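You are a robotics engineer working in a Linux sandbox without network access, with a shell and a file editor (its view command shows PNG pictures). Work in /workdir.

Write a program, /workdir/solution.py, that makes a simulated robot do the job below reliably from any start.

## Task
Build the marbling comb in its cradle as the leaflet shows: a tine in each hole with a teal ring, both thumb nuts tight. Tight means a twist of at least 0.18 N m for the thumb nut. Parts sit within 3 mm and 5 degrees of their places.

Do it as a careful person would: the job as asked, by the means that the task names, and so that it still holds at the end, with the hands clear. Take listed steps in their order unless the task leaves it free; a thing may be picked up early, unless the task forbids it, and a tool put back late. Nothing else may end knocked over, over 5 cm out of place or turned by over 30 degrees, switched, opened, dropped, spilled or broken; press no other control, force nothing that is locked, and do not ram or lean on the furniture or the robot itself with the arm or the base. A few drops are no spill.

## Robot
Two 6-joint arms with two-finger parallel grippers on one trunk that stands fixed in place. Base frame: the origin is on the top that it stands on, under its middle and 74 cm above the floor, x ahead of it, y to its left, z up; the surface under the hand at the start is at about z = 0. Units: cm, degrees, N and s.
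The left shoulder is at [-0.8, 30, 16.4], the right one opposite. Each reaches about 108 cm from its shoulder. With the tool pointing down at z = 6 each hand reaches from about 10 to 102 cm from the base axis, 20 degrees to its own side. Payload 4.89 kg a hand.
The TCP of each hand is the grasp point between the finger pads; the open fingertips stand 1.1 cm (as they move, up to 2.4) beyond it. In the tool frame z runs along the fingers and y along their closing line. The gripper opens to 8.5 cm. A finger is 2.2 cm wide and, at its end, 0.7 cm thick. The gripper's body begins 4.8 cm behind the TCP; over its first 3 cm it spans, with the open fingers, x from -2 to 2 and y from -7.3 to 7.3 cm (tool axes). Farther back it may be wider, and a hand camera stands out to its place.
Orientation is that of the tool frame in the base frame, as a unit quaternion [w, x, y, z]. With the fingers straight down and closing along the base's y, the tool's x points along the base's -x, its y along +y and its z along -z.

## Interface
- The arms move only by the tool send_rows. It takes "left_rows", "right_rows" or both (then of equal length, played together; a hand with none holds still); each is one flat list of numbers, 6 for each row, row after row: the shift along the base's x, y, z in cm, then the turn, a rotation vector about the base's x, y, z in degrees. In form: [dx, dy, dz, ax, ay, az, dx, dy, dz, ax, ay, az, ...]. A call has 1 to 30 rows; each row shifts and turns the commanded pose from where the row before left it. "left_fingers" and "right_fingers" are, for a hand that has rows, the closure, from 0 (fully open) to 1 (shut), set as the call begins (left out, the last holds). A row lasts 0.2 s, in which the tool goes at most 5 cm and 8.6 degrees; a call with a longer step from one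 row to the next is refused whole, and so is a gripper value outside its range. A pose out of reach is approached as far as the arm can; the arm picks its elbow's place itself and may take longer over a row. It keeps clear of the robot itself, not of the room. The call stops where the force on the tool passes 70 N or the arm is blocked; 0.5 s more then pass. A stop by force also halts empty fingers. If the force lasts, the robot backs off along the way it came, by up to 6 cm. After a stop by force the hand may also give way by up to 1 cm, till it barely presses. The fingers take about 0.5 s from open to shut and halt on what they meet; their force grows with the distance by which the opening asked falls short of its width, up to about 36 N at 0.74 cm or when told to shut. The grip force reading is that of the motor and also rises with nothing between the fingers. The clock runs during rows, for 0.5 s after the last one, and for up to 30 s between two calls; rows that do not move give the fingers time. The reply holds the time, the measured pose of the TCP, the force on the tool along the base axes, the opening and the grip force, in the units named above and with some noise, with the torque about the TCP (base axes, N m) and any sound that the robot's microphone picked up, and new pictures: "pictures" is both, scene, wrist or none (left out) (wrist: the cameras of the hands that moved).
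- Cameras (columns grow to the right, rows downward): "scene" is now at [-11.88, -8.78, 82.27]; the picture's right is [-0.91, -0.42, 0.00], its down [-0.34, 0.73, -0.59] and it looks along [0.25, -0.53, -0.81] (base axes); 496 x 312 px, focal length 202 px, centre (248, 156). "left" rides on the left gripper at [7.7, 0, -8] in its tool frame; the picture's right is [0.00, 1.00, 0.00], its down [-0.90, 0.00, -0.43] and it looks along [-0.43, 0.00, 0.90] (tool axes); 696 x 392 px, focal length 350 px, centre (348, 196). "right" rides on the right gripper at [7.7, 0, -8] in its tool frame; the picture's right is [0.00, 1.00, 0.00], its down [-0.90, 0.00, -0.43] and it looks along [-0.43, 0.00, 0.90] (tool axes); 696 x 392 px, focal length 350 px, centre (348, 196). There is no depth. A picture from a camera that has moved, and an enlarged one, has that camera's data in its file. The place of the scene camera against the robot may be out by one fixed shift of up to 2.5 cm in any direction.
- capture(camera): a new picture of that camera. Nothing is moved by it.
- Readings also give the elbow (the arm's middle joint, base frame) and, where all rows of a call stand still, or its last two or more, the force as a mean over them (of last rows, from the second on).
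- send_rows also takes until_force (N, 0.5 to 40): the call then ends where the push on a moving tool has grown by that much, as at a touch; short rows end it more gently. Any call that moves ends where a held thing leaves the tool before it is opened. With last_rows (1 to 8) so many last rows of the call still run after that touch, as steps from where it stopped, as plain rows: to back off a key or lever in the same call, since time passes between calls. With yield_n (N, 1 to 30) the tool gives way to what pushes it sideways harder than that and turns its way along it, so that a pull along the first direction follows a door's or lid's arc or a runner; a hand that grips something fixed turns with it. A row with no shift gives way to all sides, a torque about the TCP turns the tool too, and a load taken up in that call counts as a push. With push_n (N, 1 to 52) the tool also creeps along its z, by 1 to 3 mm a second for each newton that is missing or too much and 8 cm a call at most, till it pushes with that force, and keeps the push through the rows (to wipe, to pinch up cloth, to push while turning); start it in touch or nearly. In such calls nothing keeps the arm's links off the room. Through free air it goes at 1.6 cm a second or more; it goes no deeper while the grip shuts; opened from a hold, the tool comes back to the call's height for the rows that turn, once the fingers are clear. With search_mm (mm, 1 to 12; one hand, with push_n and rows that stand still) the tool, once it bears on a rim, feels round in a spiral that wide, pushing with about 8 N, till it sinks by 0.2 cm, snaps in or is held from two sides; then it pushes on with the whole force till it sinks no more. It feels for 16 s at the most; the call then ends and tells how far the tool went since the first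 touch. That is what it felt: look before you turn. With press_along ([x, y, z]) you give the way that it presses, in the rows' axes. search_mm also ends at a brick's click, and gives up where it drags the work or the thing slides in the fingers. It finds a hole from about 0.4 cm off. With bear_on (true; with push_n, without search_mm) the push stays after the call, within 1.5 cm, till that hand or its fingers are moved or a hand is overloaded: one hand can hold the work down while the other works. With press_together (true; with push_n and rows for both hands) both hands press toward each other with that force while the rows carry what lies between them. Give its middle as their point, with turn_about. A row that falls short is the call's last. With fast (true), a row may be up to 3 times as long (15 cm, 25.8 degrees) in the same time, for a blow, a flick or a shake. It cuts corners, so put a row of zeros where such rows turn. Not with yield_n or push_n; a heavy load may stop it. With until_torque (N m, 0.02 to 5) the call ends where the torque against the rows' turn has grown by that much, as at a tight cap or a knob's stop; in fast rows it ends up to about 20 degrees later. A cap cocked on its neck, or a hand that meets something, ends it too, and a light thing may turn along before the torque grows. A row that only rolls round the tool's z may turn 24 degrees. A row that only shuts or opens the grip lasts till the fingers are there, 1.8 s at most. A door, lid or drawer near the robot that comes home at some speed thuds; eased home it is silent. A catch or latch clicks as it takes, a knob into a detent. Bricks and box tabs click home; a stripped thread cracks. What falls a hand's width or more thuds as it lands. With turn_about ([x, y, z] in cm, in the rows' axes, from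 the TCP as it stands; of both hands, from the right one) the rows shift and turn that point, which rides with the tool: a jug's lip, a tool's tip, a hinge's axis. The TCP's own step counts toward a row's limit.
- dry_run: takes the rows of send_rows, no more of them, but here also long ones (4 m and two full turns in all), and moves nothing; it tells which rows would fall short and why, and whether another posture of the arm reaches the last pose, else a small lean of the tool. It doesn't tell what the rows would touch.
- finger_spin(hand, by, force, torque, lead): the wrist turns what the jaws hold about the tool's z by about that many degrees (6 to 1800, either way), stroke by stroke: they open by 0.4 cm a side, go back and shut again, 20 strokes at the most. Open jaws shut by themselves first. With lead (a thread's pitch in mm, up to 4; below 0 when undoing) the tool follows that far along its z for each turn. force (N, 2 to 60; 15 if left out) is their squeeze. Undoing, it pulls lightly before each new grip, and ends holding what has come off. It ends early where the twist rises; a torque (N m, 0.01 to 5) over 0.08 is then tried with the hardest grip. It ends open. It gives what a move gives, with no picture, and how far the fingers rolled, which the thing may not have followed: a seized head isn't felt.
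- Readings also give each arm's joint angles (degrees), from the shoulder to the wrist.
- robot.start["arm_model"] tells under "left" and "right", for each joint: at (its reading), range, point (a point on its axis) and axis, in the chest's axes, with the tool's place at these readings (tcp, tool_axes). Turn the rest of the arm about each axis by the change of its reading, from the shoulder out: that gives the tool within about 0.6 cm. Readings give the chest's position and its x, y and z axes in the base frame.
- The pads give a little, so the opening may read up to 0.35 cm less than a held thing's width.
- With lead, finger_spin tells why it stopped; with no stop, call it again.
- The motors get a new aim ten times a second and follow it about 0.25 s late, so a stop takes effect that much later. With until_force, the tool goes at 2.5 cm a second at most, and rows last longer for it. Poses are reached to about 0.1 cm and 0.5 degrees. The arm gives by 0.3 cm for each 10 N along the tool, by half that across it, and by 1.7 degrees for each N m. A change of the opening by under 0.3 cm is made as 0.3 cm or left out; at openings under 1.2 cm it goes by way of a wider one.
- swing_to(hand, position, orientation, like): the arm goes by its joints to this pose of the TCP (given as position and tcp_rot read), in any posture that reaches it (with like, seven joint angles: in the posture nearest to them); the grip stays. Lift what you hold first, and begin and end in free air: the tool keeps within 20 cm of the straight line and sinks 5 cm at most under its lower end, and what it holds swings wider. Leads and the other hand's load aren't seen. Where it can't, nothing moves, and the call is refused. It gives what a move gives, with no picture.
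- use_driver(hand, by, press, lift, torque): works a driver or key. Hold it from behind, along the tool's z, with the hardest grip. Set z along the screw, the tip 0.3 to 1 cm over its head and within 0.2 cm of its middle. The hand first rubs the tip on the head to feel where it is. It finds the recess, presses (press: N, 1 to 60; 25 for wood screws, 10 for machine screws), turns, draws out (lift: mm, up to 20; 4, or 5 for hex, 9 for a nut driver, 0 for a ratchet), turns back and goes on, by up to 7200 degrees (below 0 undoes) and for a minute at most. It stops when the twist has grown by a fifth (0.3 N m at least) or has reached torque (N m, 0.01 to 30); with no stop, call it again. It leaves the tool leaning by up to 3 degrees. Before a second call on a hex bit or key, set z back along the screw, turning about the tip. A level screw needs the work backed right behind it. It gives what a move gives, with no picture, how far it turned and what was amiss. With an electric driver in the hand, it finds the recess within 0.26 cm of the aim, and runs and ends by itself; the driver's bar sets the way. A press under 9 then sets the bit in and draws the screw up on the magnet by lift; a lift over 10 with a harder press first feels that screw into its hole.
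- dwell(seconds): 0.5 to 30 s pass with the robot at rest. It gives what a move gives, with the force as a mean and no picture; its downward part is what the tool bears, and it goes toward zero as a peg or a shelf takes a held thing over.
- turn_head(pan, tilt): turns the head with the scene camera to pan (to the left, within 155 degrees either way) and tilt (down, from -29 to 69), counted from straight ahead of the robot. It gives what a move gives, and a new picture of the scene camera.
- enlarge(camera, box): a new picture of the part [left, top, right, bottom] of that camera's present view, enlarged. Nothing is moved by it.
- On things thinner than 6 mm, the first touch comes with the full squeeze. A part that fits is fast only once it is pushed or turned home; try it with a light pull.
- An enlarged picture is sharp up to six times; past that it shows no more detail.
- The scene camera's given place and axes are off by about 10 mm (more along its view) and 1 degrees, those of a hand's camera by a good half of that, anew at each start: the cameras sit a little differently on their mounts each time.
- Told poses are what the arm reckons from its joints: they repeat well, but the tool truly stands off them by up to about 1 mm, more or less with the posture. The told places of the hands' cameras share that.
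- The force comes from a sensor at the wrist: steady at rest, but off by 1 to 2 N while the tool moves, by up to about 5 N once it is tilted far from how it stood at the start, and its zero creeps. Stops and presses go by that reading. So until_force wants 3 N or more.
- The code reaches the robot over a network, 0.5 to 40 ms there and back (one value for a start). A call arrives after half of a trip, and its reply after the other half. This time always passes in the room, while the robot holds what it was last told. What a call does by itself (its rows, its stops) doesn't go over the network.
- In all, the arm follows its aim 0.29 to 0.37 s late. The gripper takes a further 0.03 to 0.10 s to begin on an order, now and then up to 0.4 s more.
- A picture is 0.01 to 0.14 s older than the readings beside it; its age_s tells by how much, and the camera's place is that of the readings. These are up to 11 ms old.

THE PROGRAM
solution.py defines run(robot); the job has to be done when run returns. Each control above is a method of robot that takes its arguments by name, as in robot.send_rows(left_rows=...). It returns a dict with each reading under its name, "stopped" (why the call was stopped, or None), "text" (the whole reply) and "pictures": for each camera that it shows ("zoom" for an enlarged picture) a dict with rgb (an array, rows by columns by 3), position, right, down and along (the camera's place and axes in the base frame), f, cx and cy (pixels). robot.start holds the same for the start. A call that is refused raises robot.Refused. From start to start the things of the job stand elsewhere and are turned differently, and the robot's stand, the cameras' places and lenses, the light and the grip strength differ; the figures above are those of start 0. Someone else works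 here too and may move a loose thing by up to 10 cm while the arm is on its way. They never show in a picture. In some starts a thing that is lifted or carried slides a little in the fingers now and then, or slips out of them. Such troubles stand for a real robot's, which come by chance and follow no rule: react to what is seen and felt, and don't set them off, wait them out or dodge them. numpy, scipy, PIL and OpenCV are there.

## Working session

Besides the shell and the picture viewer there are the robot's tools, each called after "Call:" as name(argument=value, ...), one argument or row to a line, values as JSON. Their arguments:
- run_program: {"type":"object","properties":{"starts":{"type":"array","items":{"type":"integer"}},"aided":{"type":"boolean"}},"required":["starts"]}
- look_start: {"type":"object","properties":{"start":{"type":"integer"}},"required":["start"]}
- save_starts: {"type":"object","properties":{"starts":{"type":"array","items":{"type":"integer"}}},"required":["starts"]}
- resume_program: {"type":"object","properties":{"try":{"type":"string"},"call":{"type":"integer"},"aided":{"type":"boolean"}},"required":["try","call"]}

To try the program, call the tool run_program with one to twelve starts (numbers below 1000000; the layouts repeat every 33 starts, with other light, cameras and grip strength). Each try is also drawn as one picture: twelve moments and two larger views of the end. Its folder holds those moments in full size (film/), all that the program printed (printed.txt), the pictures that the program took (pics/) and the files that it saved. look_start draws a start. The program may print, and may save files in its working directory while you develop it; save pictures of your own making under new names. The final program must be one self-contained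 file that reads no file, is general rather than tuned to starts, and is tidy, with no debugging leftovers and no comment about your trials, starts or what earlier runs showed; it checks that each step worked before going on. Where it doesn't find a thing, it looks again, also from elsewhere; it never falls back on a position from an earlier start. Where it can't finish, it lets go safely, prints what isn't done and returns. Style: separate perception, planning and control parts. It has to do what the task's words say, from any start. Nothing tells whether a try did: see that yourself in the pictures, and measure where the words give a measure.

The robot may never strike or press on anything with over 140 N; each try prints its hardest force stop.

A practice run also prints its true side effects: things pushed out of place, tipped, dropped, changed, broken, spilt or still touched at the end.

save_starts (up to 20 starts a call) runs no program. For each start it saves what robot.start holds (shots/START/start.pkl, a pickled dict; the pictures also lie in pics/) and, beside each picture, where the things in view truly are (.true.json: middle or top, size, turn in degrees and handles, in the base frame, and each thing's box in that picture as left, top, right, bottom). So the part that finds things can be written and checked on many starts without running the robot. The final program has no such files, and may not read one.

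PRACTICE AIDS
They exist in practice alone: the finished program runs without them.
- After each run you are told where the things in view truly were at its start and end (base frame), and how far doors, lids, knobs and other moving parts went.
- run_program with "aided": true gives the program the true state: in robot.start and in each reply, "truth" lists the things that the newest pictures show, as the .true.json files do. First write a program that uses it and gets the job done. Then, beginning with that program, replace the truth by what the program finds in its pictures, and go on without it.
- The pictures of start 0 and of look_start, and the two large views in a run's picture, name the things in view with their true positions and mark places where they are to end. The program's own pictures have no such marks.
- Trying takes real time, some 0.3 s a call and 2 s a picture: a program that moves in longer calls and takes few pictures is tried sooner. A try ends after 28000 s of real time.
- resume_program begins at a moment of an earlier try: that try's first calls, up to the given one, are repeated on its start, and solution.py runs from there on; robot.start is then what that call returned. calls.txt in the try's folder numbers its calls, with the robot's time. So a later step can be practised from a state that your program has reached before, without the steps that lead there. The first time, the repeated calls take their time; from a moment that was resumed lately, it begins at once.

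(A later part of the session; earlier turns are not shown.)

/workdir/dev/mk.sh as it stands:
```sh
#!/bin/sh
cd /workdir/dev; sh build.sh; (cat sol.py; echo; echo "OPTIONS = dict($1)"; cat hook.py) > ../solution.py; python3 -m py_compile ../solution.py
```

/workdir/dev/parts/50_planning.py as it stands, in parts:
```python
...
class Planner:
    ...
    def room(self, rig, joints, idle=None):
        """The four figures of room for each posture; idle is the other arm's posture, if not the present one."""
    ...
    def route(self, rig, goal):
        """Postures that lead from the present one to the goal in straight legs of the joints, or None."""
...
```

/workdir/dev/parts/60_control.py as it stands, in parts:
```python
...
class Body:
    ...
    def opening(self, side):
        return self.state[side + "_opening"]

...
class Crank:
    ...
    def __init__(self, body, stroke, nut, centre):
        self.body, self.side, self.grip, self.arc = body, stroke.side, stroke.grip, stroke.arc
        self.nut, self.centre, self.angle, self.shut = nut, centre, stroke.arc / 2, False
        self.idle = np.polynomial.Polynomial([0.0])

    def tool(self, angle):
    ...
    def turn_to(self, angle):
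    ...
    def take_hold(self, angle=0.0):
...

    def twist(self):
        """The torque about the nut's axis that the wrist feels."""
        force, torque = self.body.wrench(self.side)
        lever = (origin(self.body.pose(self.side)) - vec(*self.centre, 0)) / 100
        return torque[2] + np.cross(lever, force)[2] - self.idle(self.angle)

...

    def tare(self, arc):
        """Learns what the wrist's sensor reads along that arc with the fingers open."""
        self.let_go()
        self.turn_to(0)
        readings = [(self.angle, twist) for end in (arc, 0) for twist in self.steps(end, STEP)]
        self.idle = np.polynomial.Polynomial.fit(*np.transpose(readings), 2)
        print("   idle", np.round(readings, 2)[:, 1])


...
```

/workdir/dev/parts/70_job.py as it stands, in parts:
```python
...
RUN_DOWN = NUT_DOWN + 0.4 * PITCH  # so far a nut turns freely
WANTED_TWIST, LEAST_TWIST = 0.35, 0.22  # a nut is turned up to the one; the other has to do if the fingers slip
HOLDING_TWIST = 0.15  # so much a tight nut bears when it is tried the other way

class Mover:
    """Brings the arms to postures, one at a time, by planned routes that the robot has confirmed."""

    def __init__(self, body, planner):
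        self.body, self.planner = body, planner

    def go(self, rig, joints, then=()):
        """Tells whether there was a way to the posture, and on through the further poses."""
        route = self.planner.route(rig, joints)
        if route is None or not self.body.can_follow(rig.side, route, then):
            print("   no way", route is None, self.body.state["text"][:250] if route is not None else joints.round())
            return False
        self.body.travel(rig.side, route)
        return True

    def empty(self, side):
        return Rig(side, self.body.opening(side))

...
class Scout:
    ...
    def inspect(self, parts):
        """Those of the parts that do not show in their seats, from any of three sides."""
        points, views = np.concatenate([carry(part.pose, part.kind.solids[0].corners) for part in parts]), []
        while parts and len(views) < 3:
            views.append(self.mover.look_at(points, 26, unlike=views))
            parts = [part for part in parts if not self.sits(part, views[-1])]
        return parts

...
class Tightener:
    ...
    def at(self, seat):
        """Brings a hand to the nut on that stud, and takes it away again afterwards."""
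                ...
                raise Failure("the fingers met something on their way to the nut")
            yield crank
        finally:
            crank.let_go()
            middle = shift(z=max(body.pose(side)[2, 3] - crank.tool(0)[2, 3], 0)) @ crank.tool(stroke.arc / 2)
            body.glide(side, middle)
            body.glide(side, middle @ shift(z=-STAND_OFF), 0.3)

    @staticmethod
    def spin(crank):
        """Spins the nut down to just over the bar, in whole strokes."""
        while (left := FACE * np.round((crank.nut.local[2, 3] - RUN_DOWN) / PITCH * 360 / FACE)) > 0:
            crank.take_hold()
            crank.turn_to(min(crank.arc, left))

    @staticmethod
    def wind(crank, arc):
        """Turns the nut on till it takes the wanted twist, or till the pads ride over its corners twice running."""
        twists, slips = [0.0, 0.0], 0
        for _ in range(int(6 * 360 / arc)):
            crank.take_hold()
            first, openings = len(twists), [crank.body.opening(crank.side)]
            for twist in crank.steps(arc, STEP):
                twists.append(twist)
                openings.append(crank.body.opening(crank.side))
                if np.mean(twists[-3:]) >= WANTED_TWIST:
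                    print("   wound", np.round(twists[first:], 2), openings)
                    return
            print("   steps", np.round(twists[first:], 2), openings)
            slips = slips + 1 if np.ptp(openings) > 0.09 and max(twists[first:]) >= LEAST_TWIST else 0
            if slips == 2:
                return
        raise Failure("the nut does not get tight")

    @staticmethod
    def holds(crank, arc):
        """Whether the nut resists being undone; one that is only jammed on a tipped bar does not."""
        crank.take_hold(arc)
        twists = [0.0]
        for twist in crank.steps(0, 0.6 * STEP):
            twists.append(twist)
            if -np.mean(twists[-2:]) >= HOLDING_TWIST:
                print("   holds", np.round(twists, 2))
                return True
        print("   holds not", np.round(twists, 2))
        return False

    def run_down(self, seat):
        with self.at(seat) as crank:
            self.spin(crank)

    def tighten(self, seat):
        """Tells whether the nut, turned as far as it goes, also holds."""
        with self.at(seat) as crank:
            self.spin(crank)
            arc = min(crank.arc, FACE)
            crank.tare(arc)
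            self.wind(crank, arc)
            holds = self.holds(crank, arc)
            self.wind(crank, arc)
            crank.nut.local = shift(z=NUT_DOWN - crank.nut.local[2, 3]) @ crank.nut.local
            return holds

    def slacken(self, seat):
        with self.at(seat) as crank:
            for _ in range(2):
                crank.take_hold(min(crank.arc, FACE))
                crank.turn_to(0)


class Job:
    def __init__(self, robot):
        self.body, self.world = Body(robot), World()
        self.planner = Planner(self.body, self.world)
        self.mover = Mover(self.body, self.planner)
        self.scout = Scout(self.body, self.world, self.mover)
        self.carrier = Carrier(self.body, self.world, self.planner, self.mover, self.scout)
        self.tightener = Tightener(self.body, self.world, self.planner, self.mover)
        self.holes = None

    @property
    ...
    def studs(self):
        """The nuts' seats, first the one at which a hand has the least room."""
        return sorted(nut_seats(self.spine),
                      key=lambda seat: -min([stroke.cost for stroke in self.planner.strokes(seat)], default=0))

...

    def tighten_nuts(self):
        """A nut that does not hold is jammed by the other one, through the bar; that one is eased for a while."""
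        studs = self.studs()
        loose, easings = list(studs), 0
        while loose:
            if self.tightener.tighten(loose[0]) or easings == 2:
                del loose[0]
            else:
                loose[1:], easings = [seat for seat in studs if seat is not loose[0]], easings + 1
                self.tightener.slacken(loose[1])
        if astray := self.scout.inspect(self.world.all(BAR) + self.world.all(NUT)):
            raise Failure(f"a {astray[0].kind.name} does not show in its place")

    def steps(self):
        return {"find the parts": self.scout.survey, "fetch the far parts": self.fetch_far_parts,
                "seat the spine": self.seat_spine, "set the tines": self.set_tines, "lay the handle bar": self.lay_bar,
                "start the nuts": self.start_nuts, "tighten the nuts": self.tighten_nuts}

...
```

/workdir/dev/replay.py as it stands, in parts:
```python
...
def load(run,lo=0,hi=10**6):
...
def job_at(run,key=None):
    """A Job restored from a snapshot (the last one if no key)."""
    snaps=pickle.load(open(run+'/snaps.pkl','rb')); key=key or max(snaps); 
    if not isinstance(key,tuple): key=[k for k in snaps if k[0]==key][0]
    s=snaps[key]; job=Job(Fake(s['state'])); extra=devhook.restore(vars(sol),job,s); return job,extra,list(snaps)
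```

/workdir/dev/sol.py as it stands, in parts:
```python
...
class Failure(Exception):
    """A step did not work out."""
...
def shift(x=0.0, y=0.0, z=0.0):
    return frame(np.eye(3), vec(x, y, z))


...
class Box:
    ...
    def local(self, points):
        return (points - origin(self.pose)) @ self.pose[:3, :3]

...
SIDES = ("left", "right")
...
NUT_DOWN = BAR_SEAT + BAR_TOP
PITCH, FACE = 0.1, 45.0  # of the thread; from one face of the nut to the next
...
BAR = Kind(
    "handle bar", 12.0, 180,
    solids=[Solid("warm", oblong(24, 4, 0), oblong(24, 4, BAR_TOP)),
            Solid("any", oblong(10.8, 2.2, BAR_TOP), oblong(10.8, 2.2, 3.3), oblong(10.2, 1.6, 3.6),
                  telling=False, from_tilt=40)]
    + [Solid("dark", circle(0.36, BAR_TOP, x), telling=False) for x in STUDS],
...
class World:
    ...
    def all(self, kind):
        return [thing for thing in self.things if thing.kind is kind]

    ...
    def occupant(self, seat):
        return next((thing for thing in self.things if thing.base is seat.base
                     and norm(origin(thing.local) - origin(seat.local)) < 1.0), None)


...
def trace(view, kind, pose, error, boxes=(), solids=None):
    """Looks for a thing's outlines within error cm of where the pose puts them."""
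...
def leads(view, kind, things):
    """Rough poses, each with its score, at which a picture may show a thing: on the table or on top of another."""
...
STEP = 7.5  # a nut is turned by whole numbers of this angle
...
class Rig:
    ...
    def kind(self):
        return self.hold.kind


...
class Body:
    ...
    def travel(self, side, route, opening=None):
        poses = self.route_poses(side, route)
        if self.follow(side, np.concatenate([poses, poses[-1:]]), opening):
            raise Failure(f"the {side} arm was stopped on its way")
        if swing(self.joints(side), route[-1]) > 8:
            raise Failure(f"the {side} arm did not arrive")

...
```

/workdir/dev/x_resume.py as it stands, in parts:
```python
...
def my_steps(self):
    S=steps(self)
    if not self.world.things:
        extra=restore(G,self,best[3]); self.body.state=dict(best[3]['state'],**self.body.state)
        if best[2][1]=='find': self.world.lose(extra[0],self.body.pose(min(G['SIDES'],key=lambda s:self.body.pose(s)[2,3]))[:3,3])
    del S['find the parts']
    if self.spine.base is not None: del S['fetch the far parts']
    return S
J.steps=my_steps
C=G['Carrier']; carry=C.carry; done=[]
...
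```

```bash
cd /workdir/dev; cp -r parts parts_bak_056; python3 - <<'EOF'
p='parts/70_job.py'; s=open(p).read()
a=s.index("WANTED_TWIST, LEAST_TWIST"); b=s.index("\n\nclass Mover")
s=s[:a]+'''SNUG_TWIST, TIGHT_TWIST = 0.14, 0.18  # a nut that takes the one has met the bar; a tight one bears the other either way
WANTED_TWIST, LEAST_TWIST = 0.35, 0.22  # a nut is turned up to the one; the other has to do if the fingers slip
RIDING = 0.09  # so far the jaws are forced open as the pads ride over the corners of a nut that stands fast
'''+s[b:]
a=s.index("    @staticmethod\n    def wind"); b=s.index("\n\nclass Job")
s=s[:a]+'''    @staticmethod
    def wind(crank, wanted):
        """Turns the nut on till it takes that twist, or till the pads ride over its corners twice running."""
        twists, slips = [0.0, 0.0], 0
        for _ in range(int(6 * 360 / crank.short_arc)):
            crank.take_hold()
            first, openings = len(twists), [crank.opening()]
            for twist in crank.steps(crank.short_arc, STEP):
                twists.append(twist)
                openings.append(crank.opening())
                if np.mean(twists[-3:]) >= wanted:
                    print("   wound", np.round(twists[first:], 2), openings)
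                    return
            print("   steps", np.round(twists[first:], 2), openings)
            slips = slips + 1 if np.ptp(openings) > RIDING and max(twists[first:]) >= LEAST_TWIST else 0
            if slips == 2:
                return
        raise Failure("the nut does not get tight")

    @staticmethod
    def unwind(crank, angle):
        for _ in range(round(angle / crank.short_arc)):
            crank.take_hold(crank.short_arc)
            crank.turn_to(0)

    @staticmethod
    def holds(crank):
        """Whether the nut resists being undone; one that is only jammed on a tipped bar does not."""
        crank.take_hold(crank.short_arc)
        twists, openings = [0.0], [crank.opening()]
        for twist in crank.steps(0, 0.6 * STEP):
            twists.append(twist)
            openings.append(crank.opening())
            if -np.mean(twists[-2:]) >= TIGHT_TWIST or openings[-1] - min(openings) > RIDING:
                print("   holds", np.round(twists, 2), openings)
                return True
        print("   holds not", np.round(twists, 2), openings)
        return False

    def run_down(self, seat):
        with self.at(seat) as crank:
            self.spin(crank)

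    def feel_bar(self, crank):
        self.spin(crank)
        crank.tare()
        self.wind(crank, SNUG_TWIST)
        crank.nut.local = shift(z=NUT_DOWN - crank.nut.local[2, 3]) @ crank.nut.local

    def touch_down(self, seat):
        """Leaves the nut just short of pressing on the bar."""
        with self.at(seat) as crank:
            self.feel_bar(crank)
            self.unwind(crank, FACE)

    def tighten(self, seat):
        """Tells whether the nut, turned as far as it goes, also holds."""
        with self.at(seat) as crank:
            self.feel_bar(crank)
            self.wind(crank, WANTED_TWIST)
            holds = self.holds(crank)
            self.wind(crank, WANTED_TWIST)
            return holds

    def slacken(self, seat, angle):
        with self.at(seat) as crank:
            self.unwind(crank, angle)
'''+s[b:]
a=s.index("    def tighten_nuts"); b=s.index("        if astray := self.scout.inspect(self.world.all(BAR)")
s=s[:a]+'''    def tighten_nuts(self):
        """One nut only touches down till the other is tight, so that the bar stays level.

        A nut that has jammed on a tipped bar is undone along with the other one, and then leads.
        """
        first, second = sorted(self.studs(), key=lambda seat: self.world.occupant(seat) is not self.jammed)
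        if self.jammed:
            self.tightener.slacken(first, 5 * FACE)
            self.tightener.slacken(second, 2 * FACE)
            self.jammed = None
        self.tightener.touch_down(first)
        if loose := [seat for seat in (second, first) if not self.tightener.tighten(seat)]:
            self.jammed = self.world.occupant(loose[0])
            raise Failure("a nut does not hold")
'''+s[b:]
s=s.replace("        self.holes = None\n","        self.holes = self.jammed = None\n")
open(p,'w').write(s)
p='parts/60_control.py'; s=open(p).read()
s=s.replace("""        self.idle = np.polynomial.Polynomial([0.0])
""","""        self.short_arc = min(stroke.arc, FACE)  # that of the strokes in which the twist is felt
        self.idle = np.polynomial.Polynomial([0.0])
""")
s=s.replace('''    def twist(self):
''','''    def opening(self):
        return self.body.opening(self.side)

    def twist(self):
''')
s=s.replace('''    def tare(self, arc):
        """Learns what the wrist's sensor reads along that arc with the fingers open."""''','''    def tare(self):
        """Learns what the wrist's sensor reads along the short arc with the fingers open."""''')
s=s.replace("for end in (arc, 0) for twist","for end in (self.short_arc, 0) for twist")
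open(p,'w').write(s)
EOF
grep -n "HOLDING_TWIST\|\.tare(" parts/*; sh mk.sh ""; sed -n '/^class Tightener/,/^class Job/p' parts/70_job.py | head -60
```

```text
parts/70_job.py:528:        crank.tare()
class Tightener:
    """Screws the nuts down in strokes, turning the hand about the stud."""

    def __init__(self, body, world, planner, mover):
        self.body, self.world, self.planner, self.mover = body, world, planner, mover

    def approach(self, nut, stroke):
        self.mover.prepare(stroke.side, NUT.holds[0].opening)
        angles = stroke.arc * np.array([4, 3, 2, 1, 0, 2, 4, 5, 6, 7, 8]) / 8
        tools = shift(*origin(nut.pose)) @ turn(z=-angles) @ stroke.grip
        stand_off = ARMS[stroke.side].joints(tools[0] @ shift(z=-STAND_OFF))
        return self.mover.go(self.mover.empty(stroke.side), stand_off, tools)

    @contextmanager
    def at(self, seat):
        """Brings a hand to the nut on that stud, and takes it away again afterwards."""
        body, nut = self.body, self.world.occupant(seat)
        stroke = next((stroke for stroke in self.planner.strokes(seat)[:12] if self.approach(nut, stroke)), None)
        if stroke is None:
            raise Failure("no hand can turn the nut")
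        side = stroke.side
        print(f"{body.state['time']:.0f} screw", side, stroke.arc, round(stroke.cost, 1))
        view = body.magnify(side, body.look(side), carry(nut.pose, circle(2.0, 0.7)))
        found = fit([view], NUT, nut.pose, 0.3, NEARLY_KNOWN, self.world.boxes(but=[nut]))
        print("   nut", round(found.shown, 2), step_between(nut.pose, found.pose).round(2))
        crank = Crank(body, stroke, nut, origin(found.pose if found.shown > 0.6 else nut.pose)[:2])
        try:
            if body.glide(side, crank.tool(crank.angle), 0.3, until_force=8):
                raise Failure("the fingers met something on their way to the nut")
            yield crank
        finally:
            crank.let_go()
            middle = shift(z=max(body.pose(side)[2, 3] - crank.tool(0)[2, 3], 0)) @ crank.tool(stroke.arc / 2)
            body.glide(side, middle)
            body.glide(side, middle @ shift(z=-STAND_OFF), 0.3)

    @staticmethod
    def spin(crank):
        """Spins the nut down to just over the bar, in whole strokes."""
        while (left := FACE * np.round((crank.nut.local[2, 3] - RUN_DOWN) / PITCH * 360 / FACE)) > 0:
            crank.take_hold()
            crank.turn_to(min(crank.arc, left))

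    @staticmethod
    def wind(crank, wanted):
        """Turns the nut on till it takes that twist, or till the pads ride over its corners twice running."""
        twists, slips = [0.0, 0.0], 0
        for _ in range(int(6 * 360 / crank.short_arc)):
            crank.take_hold()
            first, openings = len(twists), [crank.opening()]
            for twist in crank.steps(crank.short_arc, STEP):
                twists.append(twist)
                openings.append(crank.opening())
                if np.mean(twists[-3:]) >= wanted:
                    print("   wound", np.round(twists[first:], 2), openings)
                    return
            print("   steps", np.round(twists[first:], 2), openings)
            slips = slips + 1 if np.ptp(openings) > RIDING and max(twists[first:]) >= LEAST_TWIST else 0
            if slips == 2:
                return
```

```bash
cd /workdir/dev; python3 - <<'EOF'
p='parts/70_job.py'; s=open(p).read()
a=s.index("    def feel_bar"); b=s.index("    def slacken")
s=s[:a]+'''    def touch_down(self, seat):
        """Leaves the nut just short of pressing on the bar."""
        with self.at(seat) as crank:
            self.spin(crank)
            crank.tare()
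            self.wind(crank, SNUG_TWIST)
            self.unwind(crank, FACE)

    def tighten(self, seat):
        """Tells whether the nut, turned as far as it goes, also holds."""
        with self.at(seat) as crank:
            self.spin(crank)
            crank.tare()
            self.wind(crank, WANTED_TWIST)
            holds = self.holds(crank)
            self.wind(crank, WANTED_TWIST)
            return holds

'''+s[b:]
open(p,'w').write(s)
EOF
sh mk.sh "extra='/workdir/dev/x_resume.py',runs='056_*'"; cat > /workdir/dev/nutlog.sh <<'EOF'
#!/bin/sh
for r in /workdir/runs/$1; do echo "== $r"; grep '^##' $r/trace.txt | awk '/ screw /{f=1} f' | grep -vE 'idle|  nut |base|seated' | sed -E 's/, 2\./ /g; s/\[2\./[/; s/ +/ /g' | cut -c3-150; done
EOF
```

```text
(no output)
```

Call:
resume_program(
  try="056_start424",
  call=591,
)

```text
start 424: the program ran to its end; ended at 1322 s after 254 calls; force stops 0; side effects: none; picture: runs/061_start424/film.png
truly, at the start (base frame, cm): comb spine middle [31.3, -38.9, 2.4], turned -90.0 degrees; comb tine middle [26.5, -5.2, 3.3], turned -98.0 degrees; comb tine middle [25.8, -9.2, 3.3], turned -98.0 degrees; comb tine middle [25.1, -13.1, 3.3], turned -98.0 degrees; comb tine middle [19.5, -71.4, 3.3], turned -74.0 degrees; comb tine middle [20.6, -75.2, 3.3], turned -74.0 degrees; comb tine middle [21.9, -79.0, 3.3], turned -74.0 degrees; comb handle bar middle [47.8, -68.6, 1.8], turned -58.0 degrees; thumb nut middle [10.3, -22.9, 0.7], turned 129.0 degrees; thumb nut middle [29.9, -57.3, 0.7], turned 35.0 degrees; comb leaflet middle [47.0, -30.0, 13.3], turned -93.0 degrees; tine holder middle [20.7, -75.2, 1.4], turned -72.0 degrees; tine holder middle [25.7, -9.1, 1.4], turned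 -100.0 degrees
truly, at the end (base frame, cm): comb spine middle [20.5, -41.0, 7.2], turned -90.0 degrees; comb tine middle [19.7, -33.5, 4.3], turned -117.0 degrees; comb handle bar middle [20.5, -40.9, 9.0], turned 90.0 degrees; thumb nut middle [20.5, -30.6, 9.1], turned -99.0 degrees; thumb nut middle [20.5, -51.4, 9.7], turned -8.0 degrees
[0] resume (np.float64(0.09000000000000341), '/workdir/runs/056_start424/snaps.pkl', (591, 'screw'))
[9] A step failed, as a tine was not in its hole.
[236] A step failed, as the tine was not found again.
[254] A step failed, as the left arm finds no way to its rest.
[254] Not done: set the tines, lay the handle bar, start the nuts, tighten the nuts.
[254] END 1321.8 cpu 93
```

```bash
sh /workdir/dev/nutlog.sh '061_*'
```

```text
== /workdir/runs/061_start424
```

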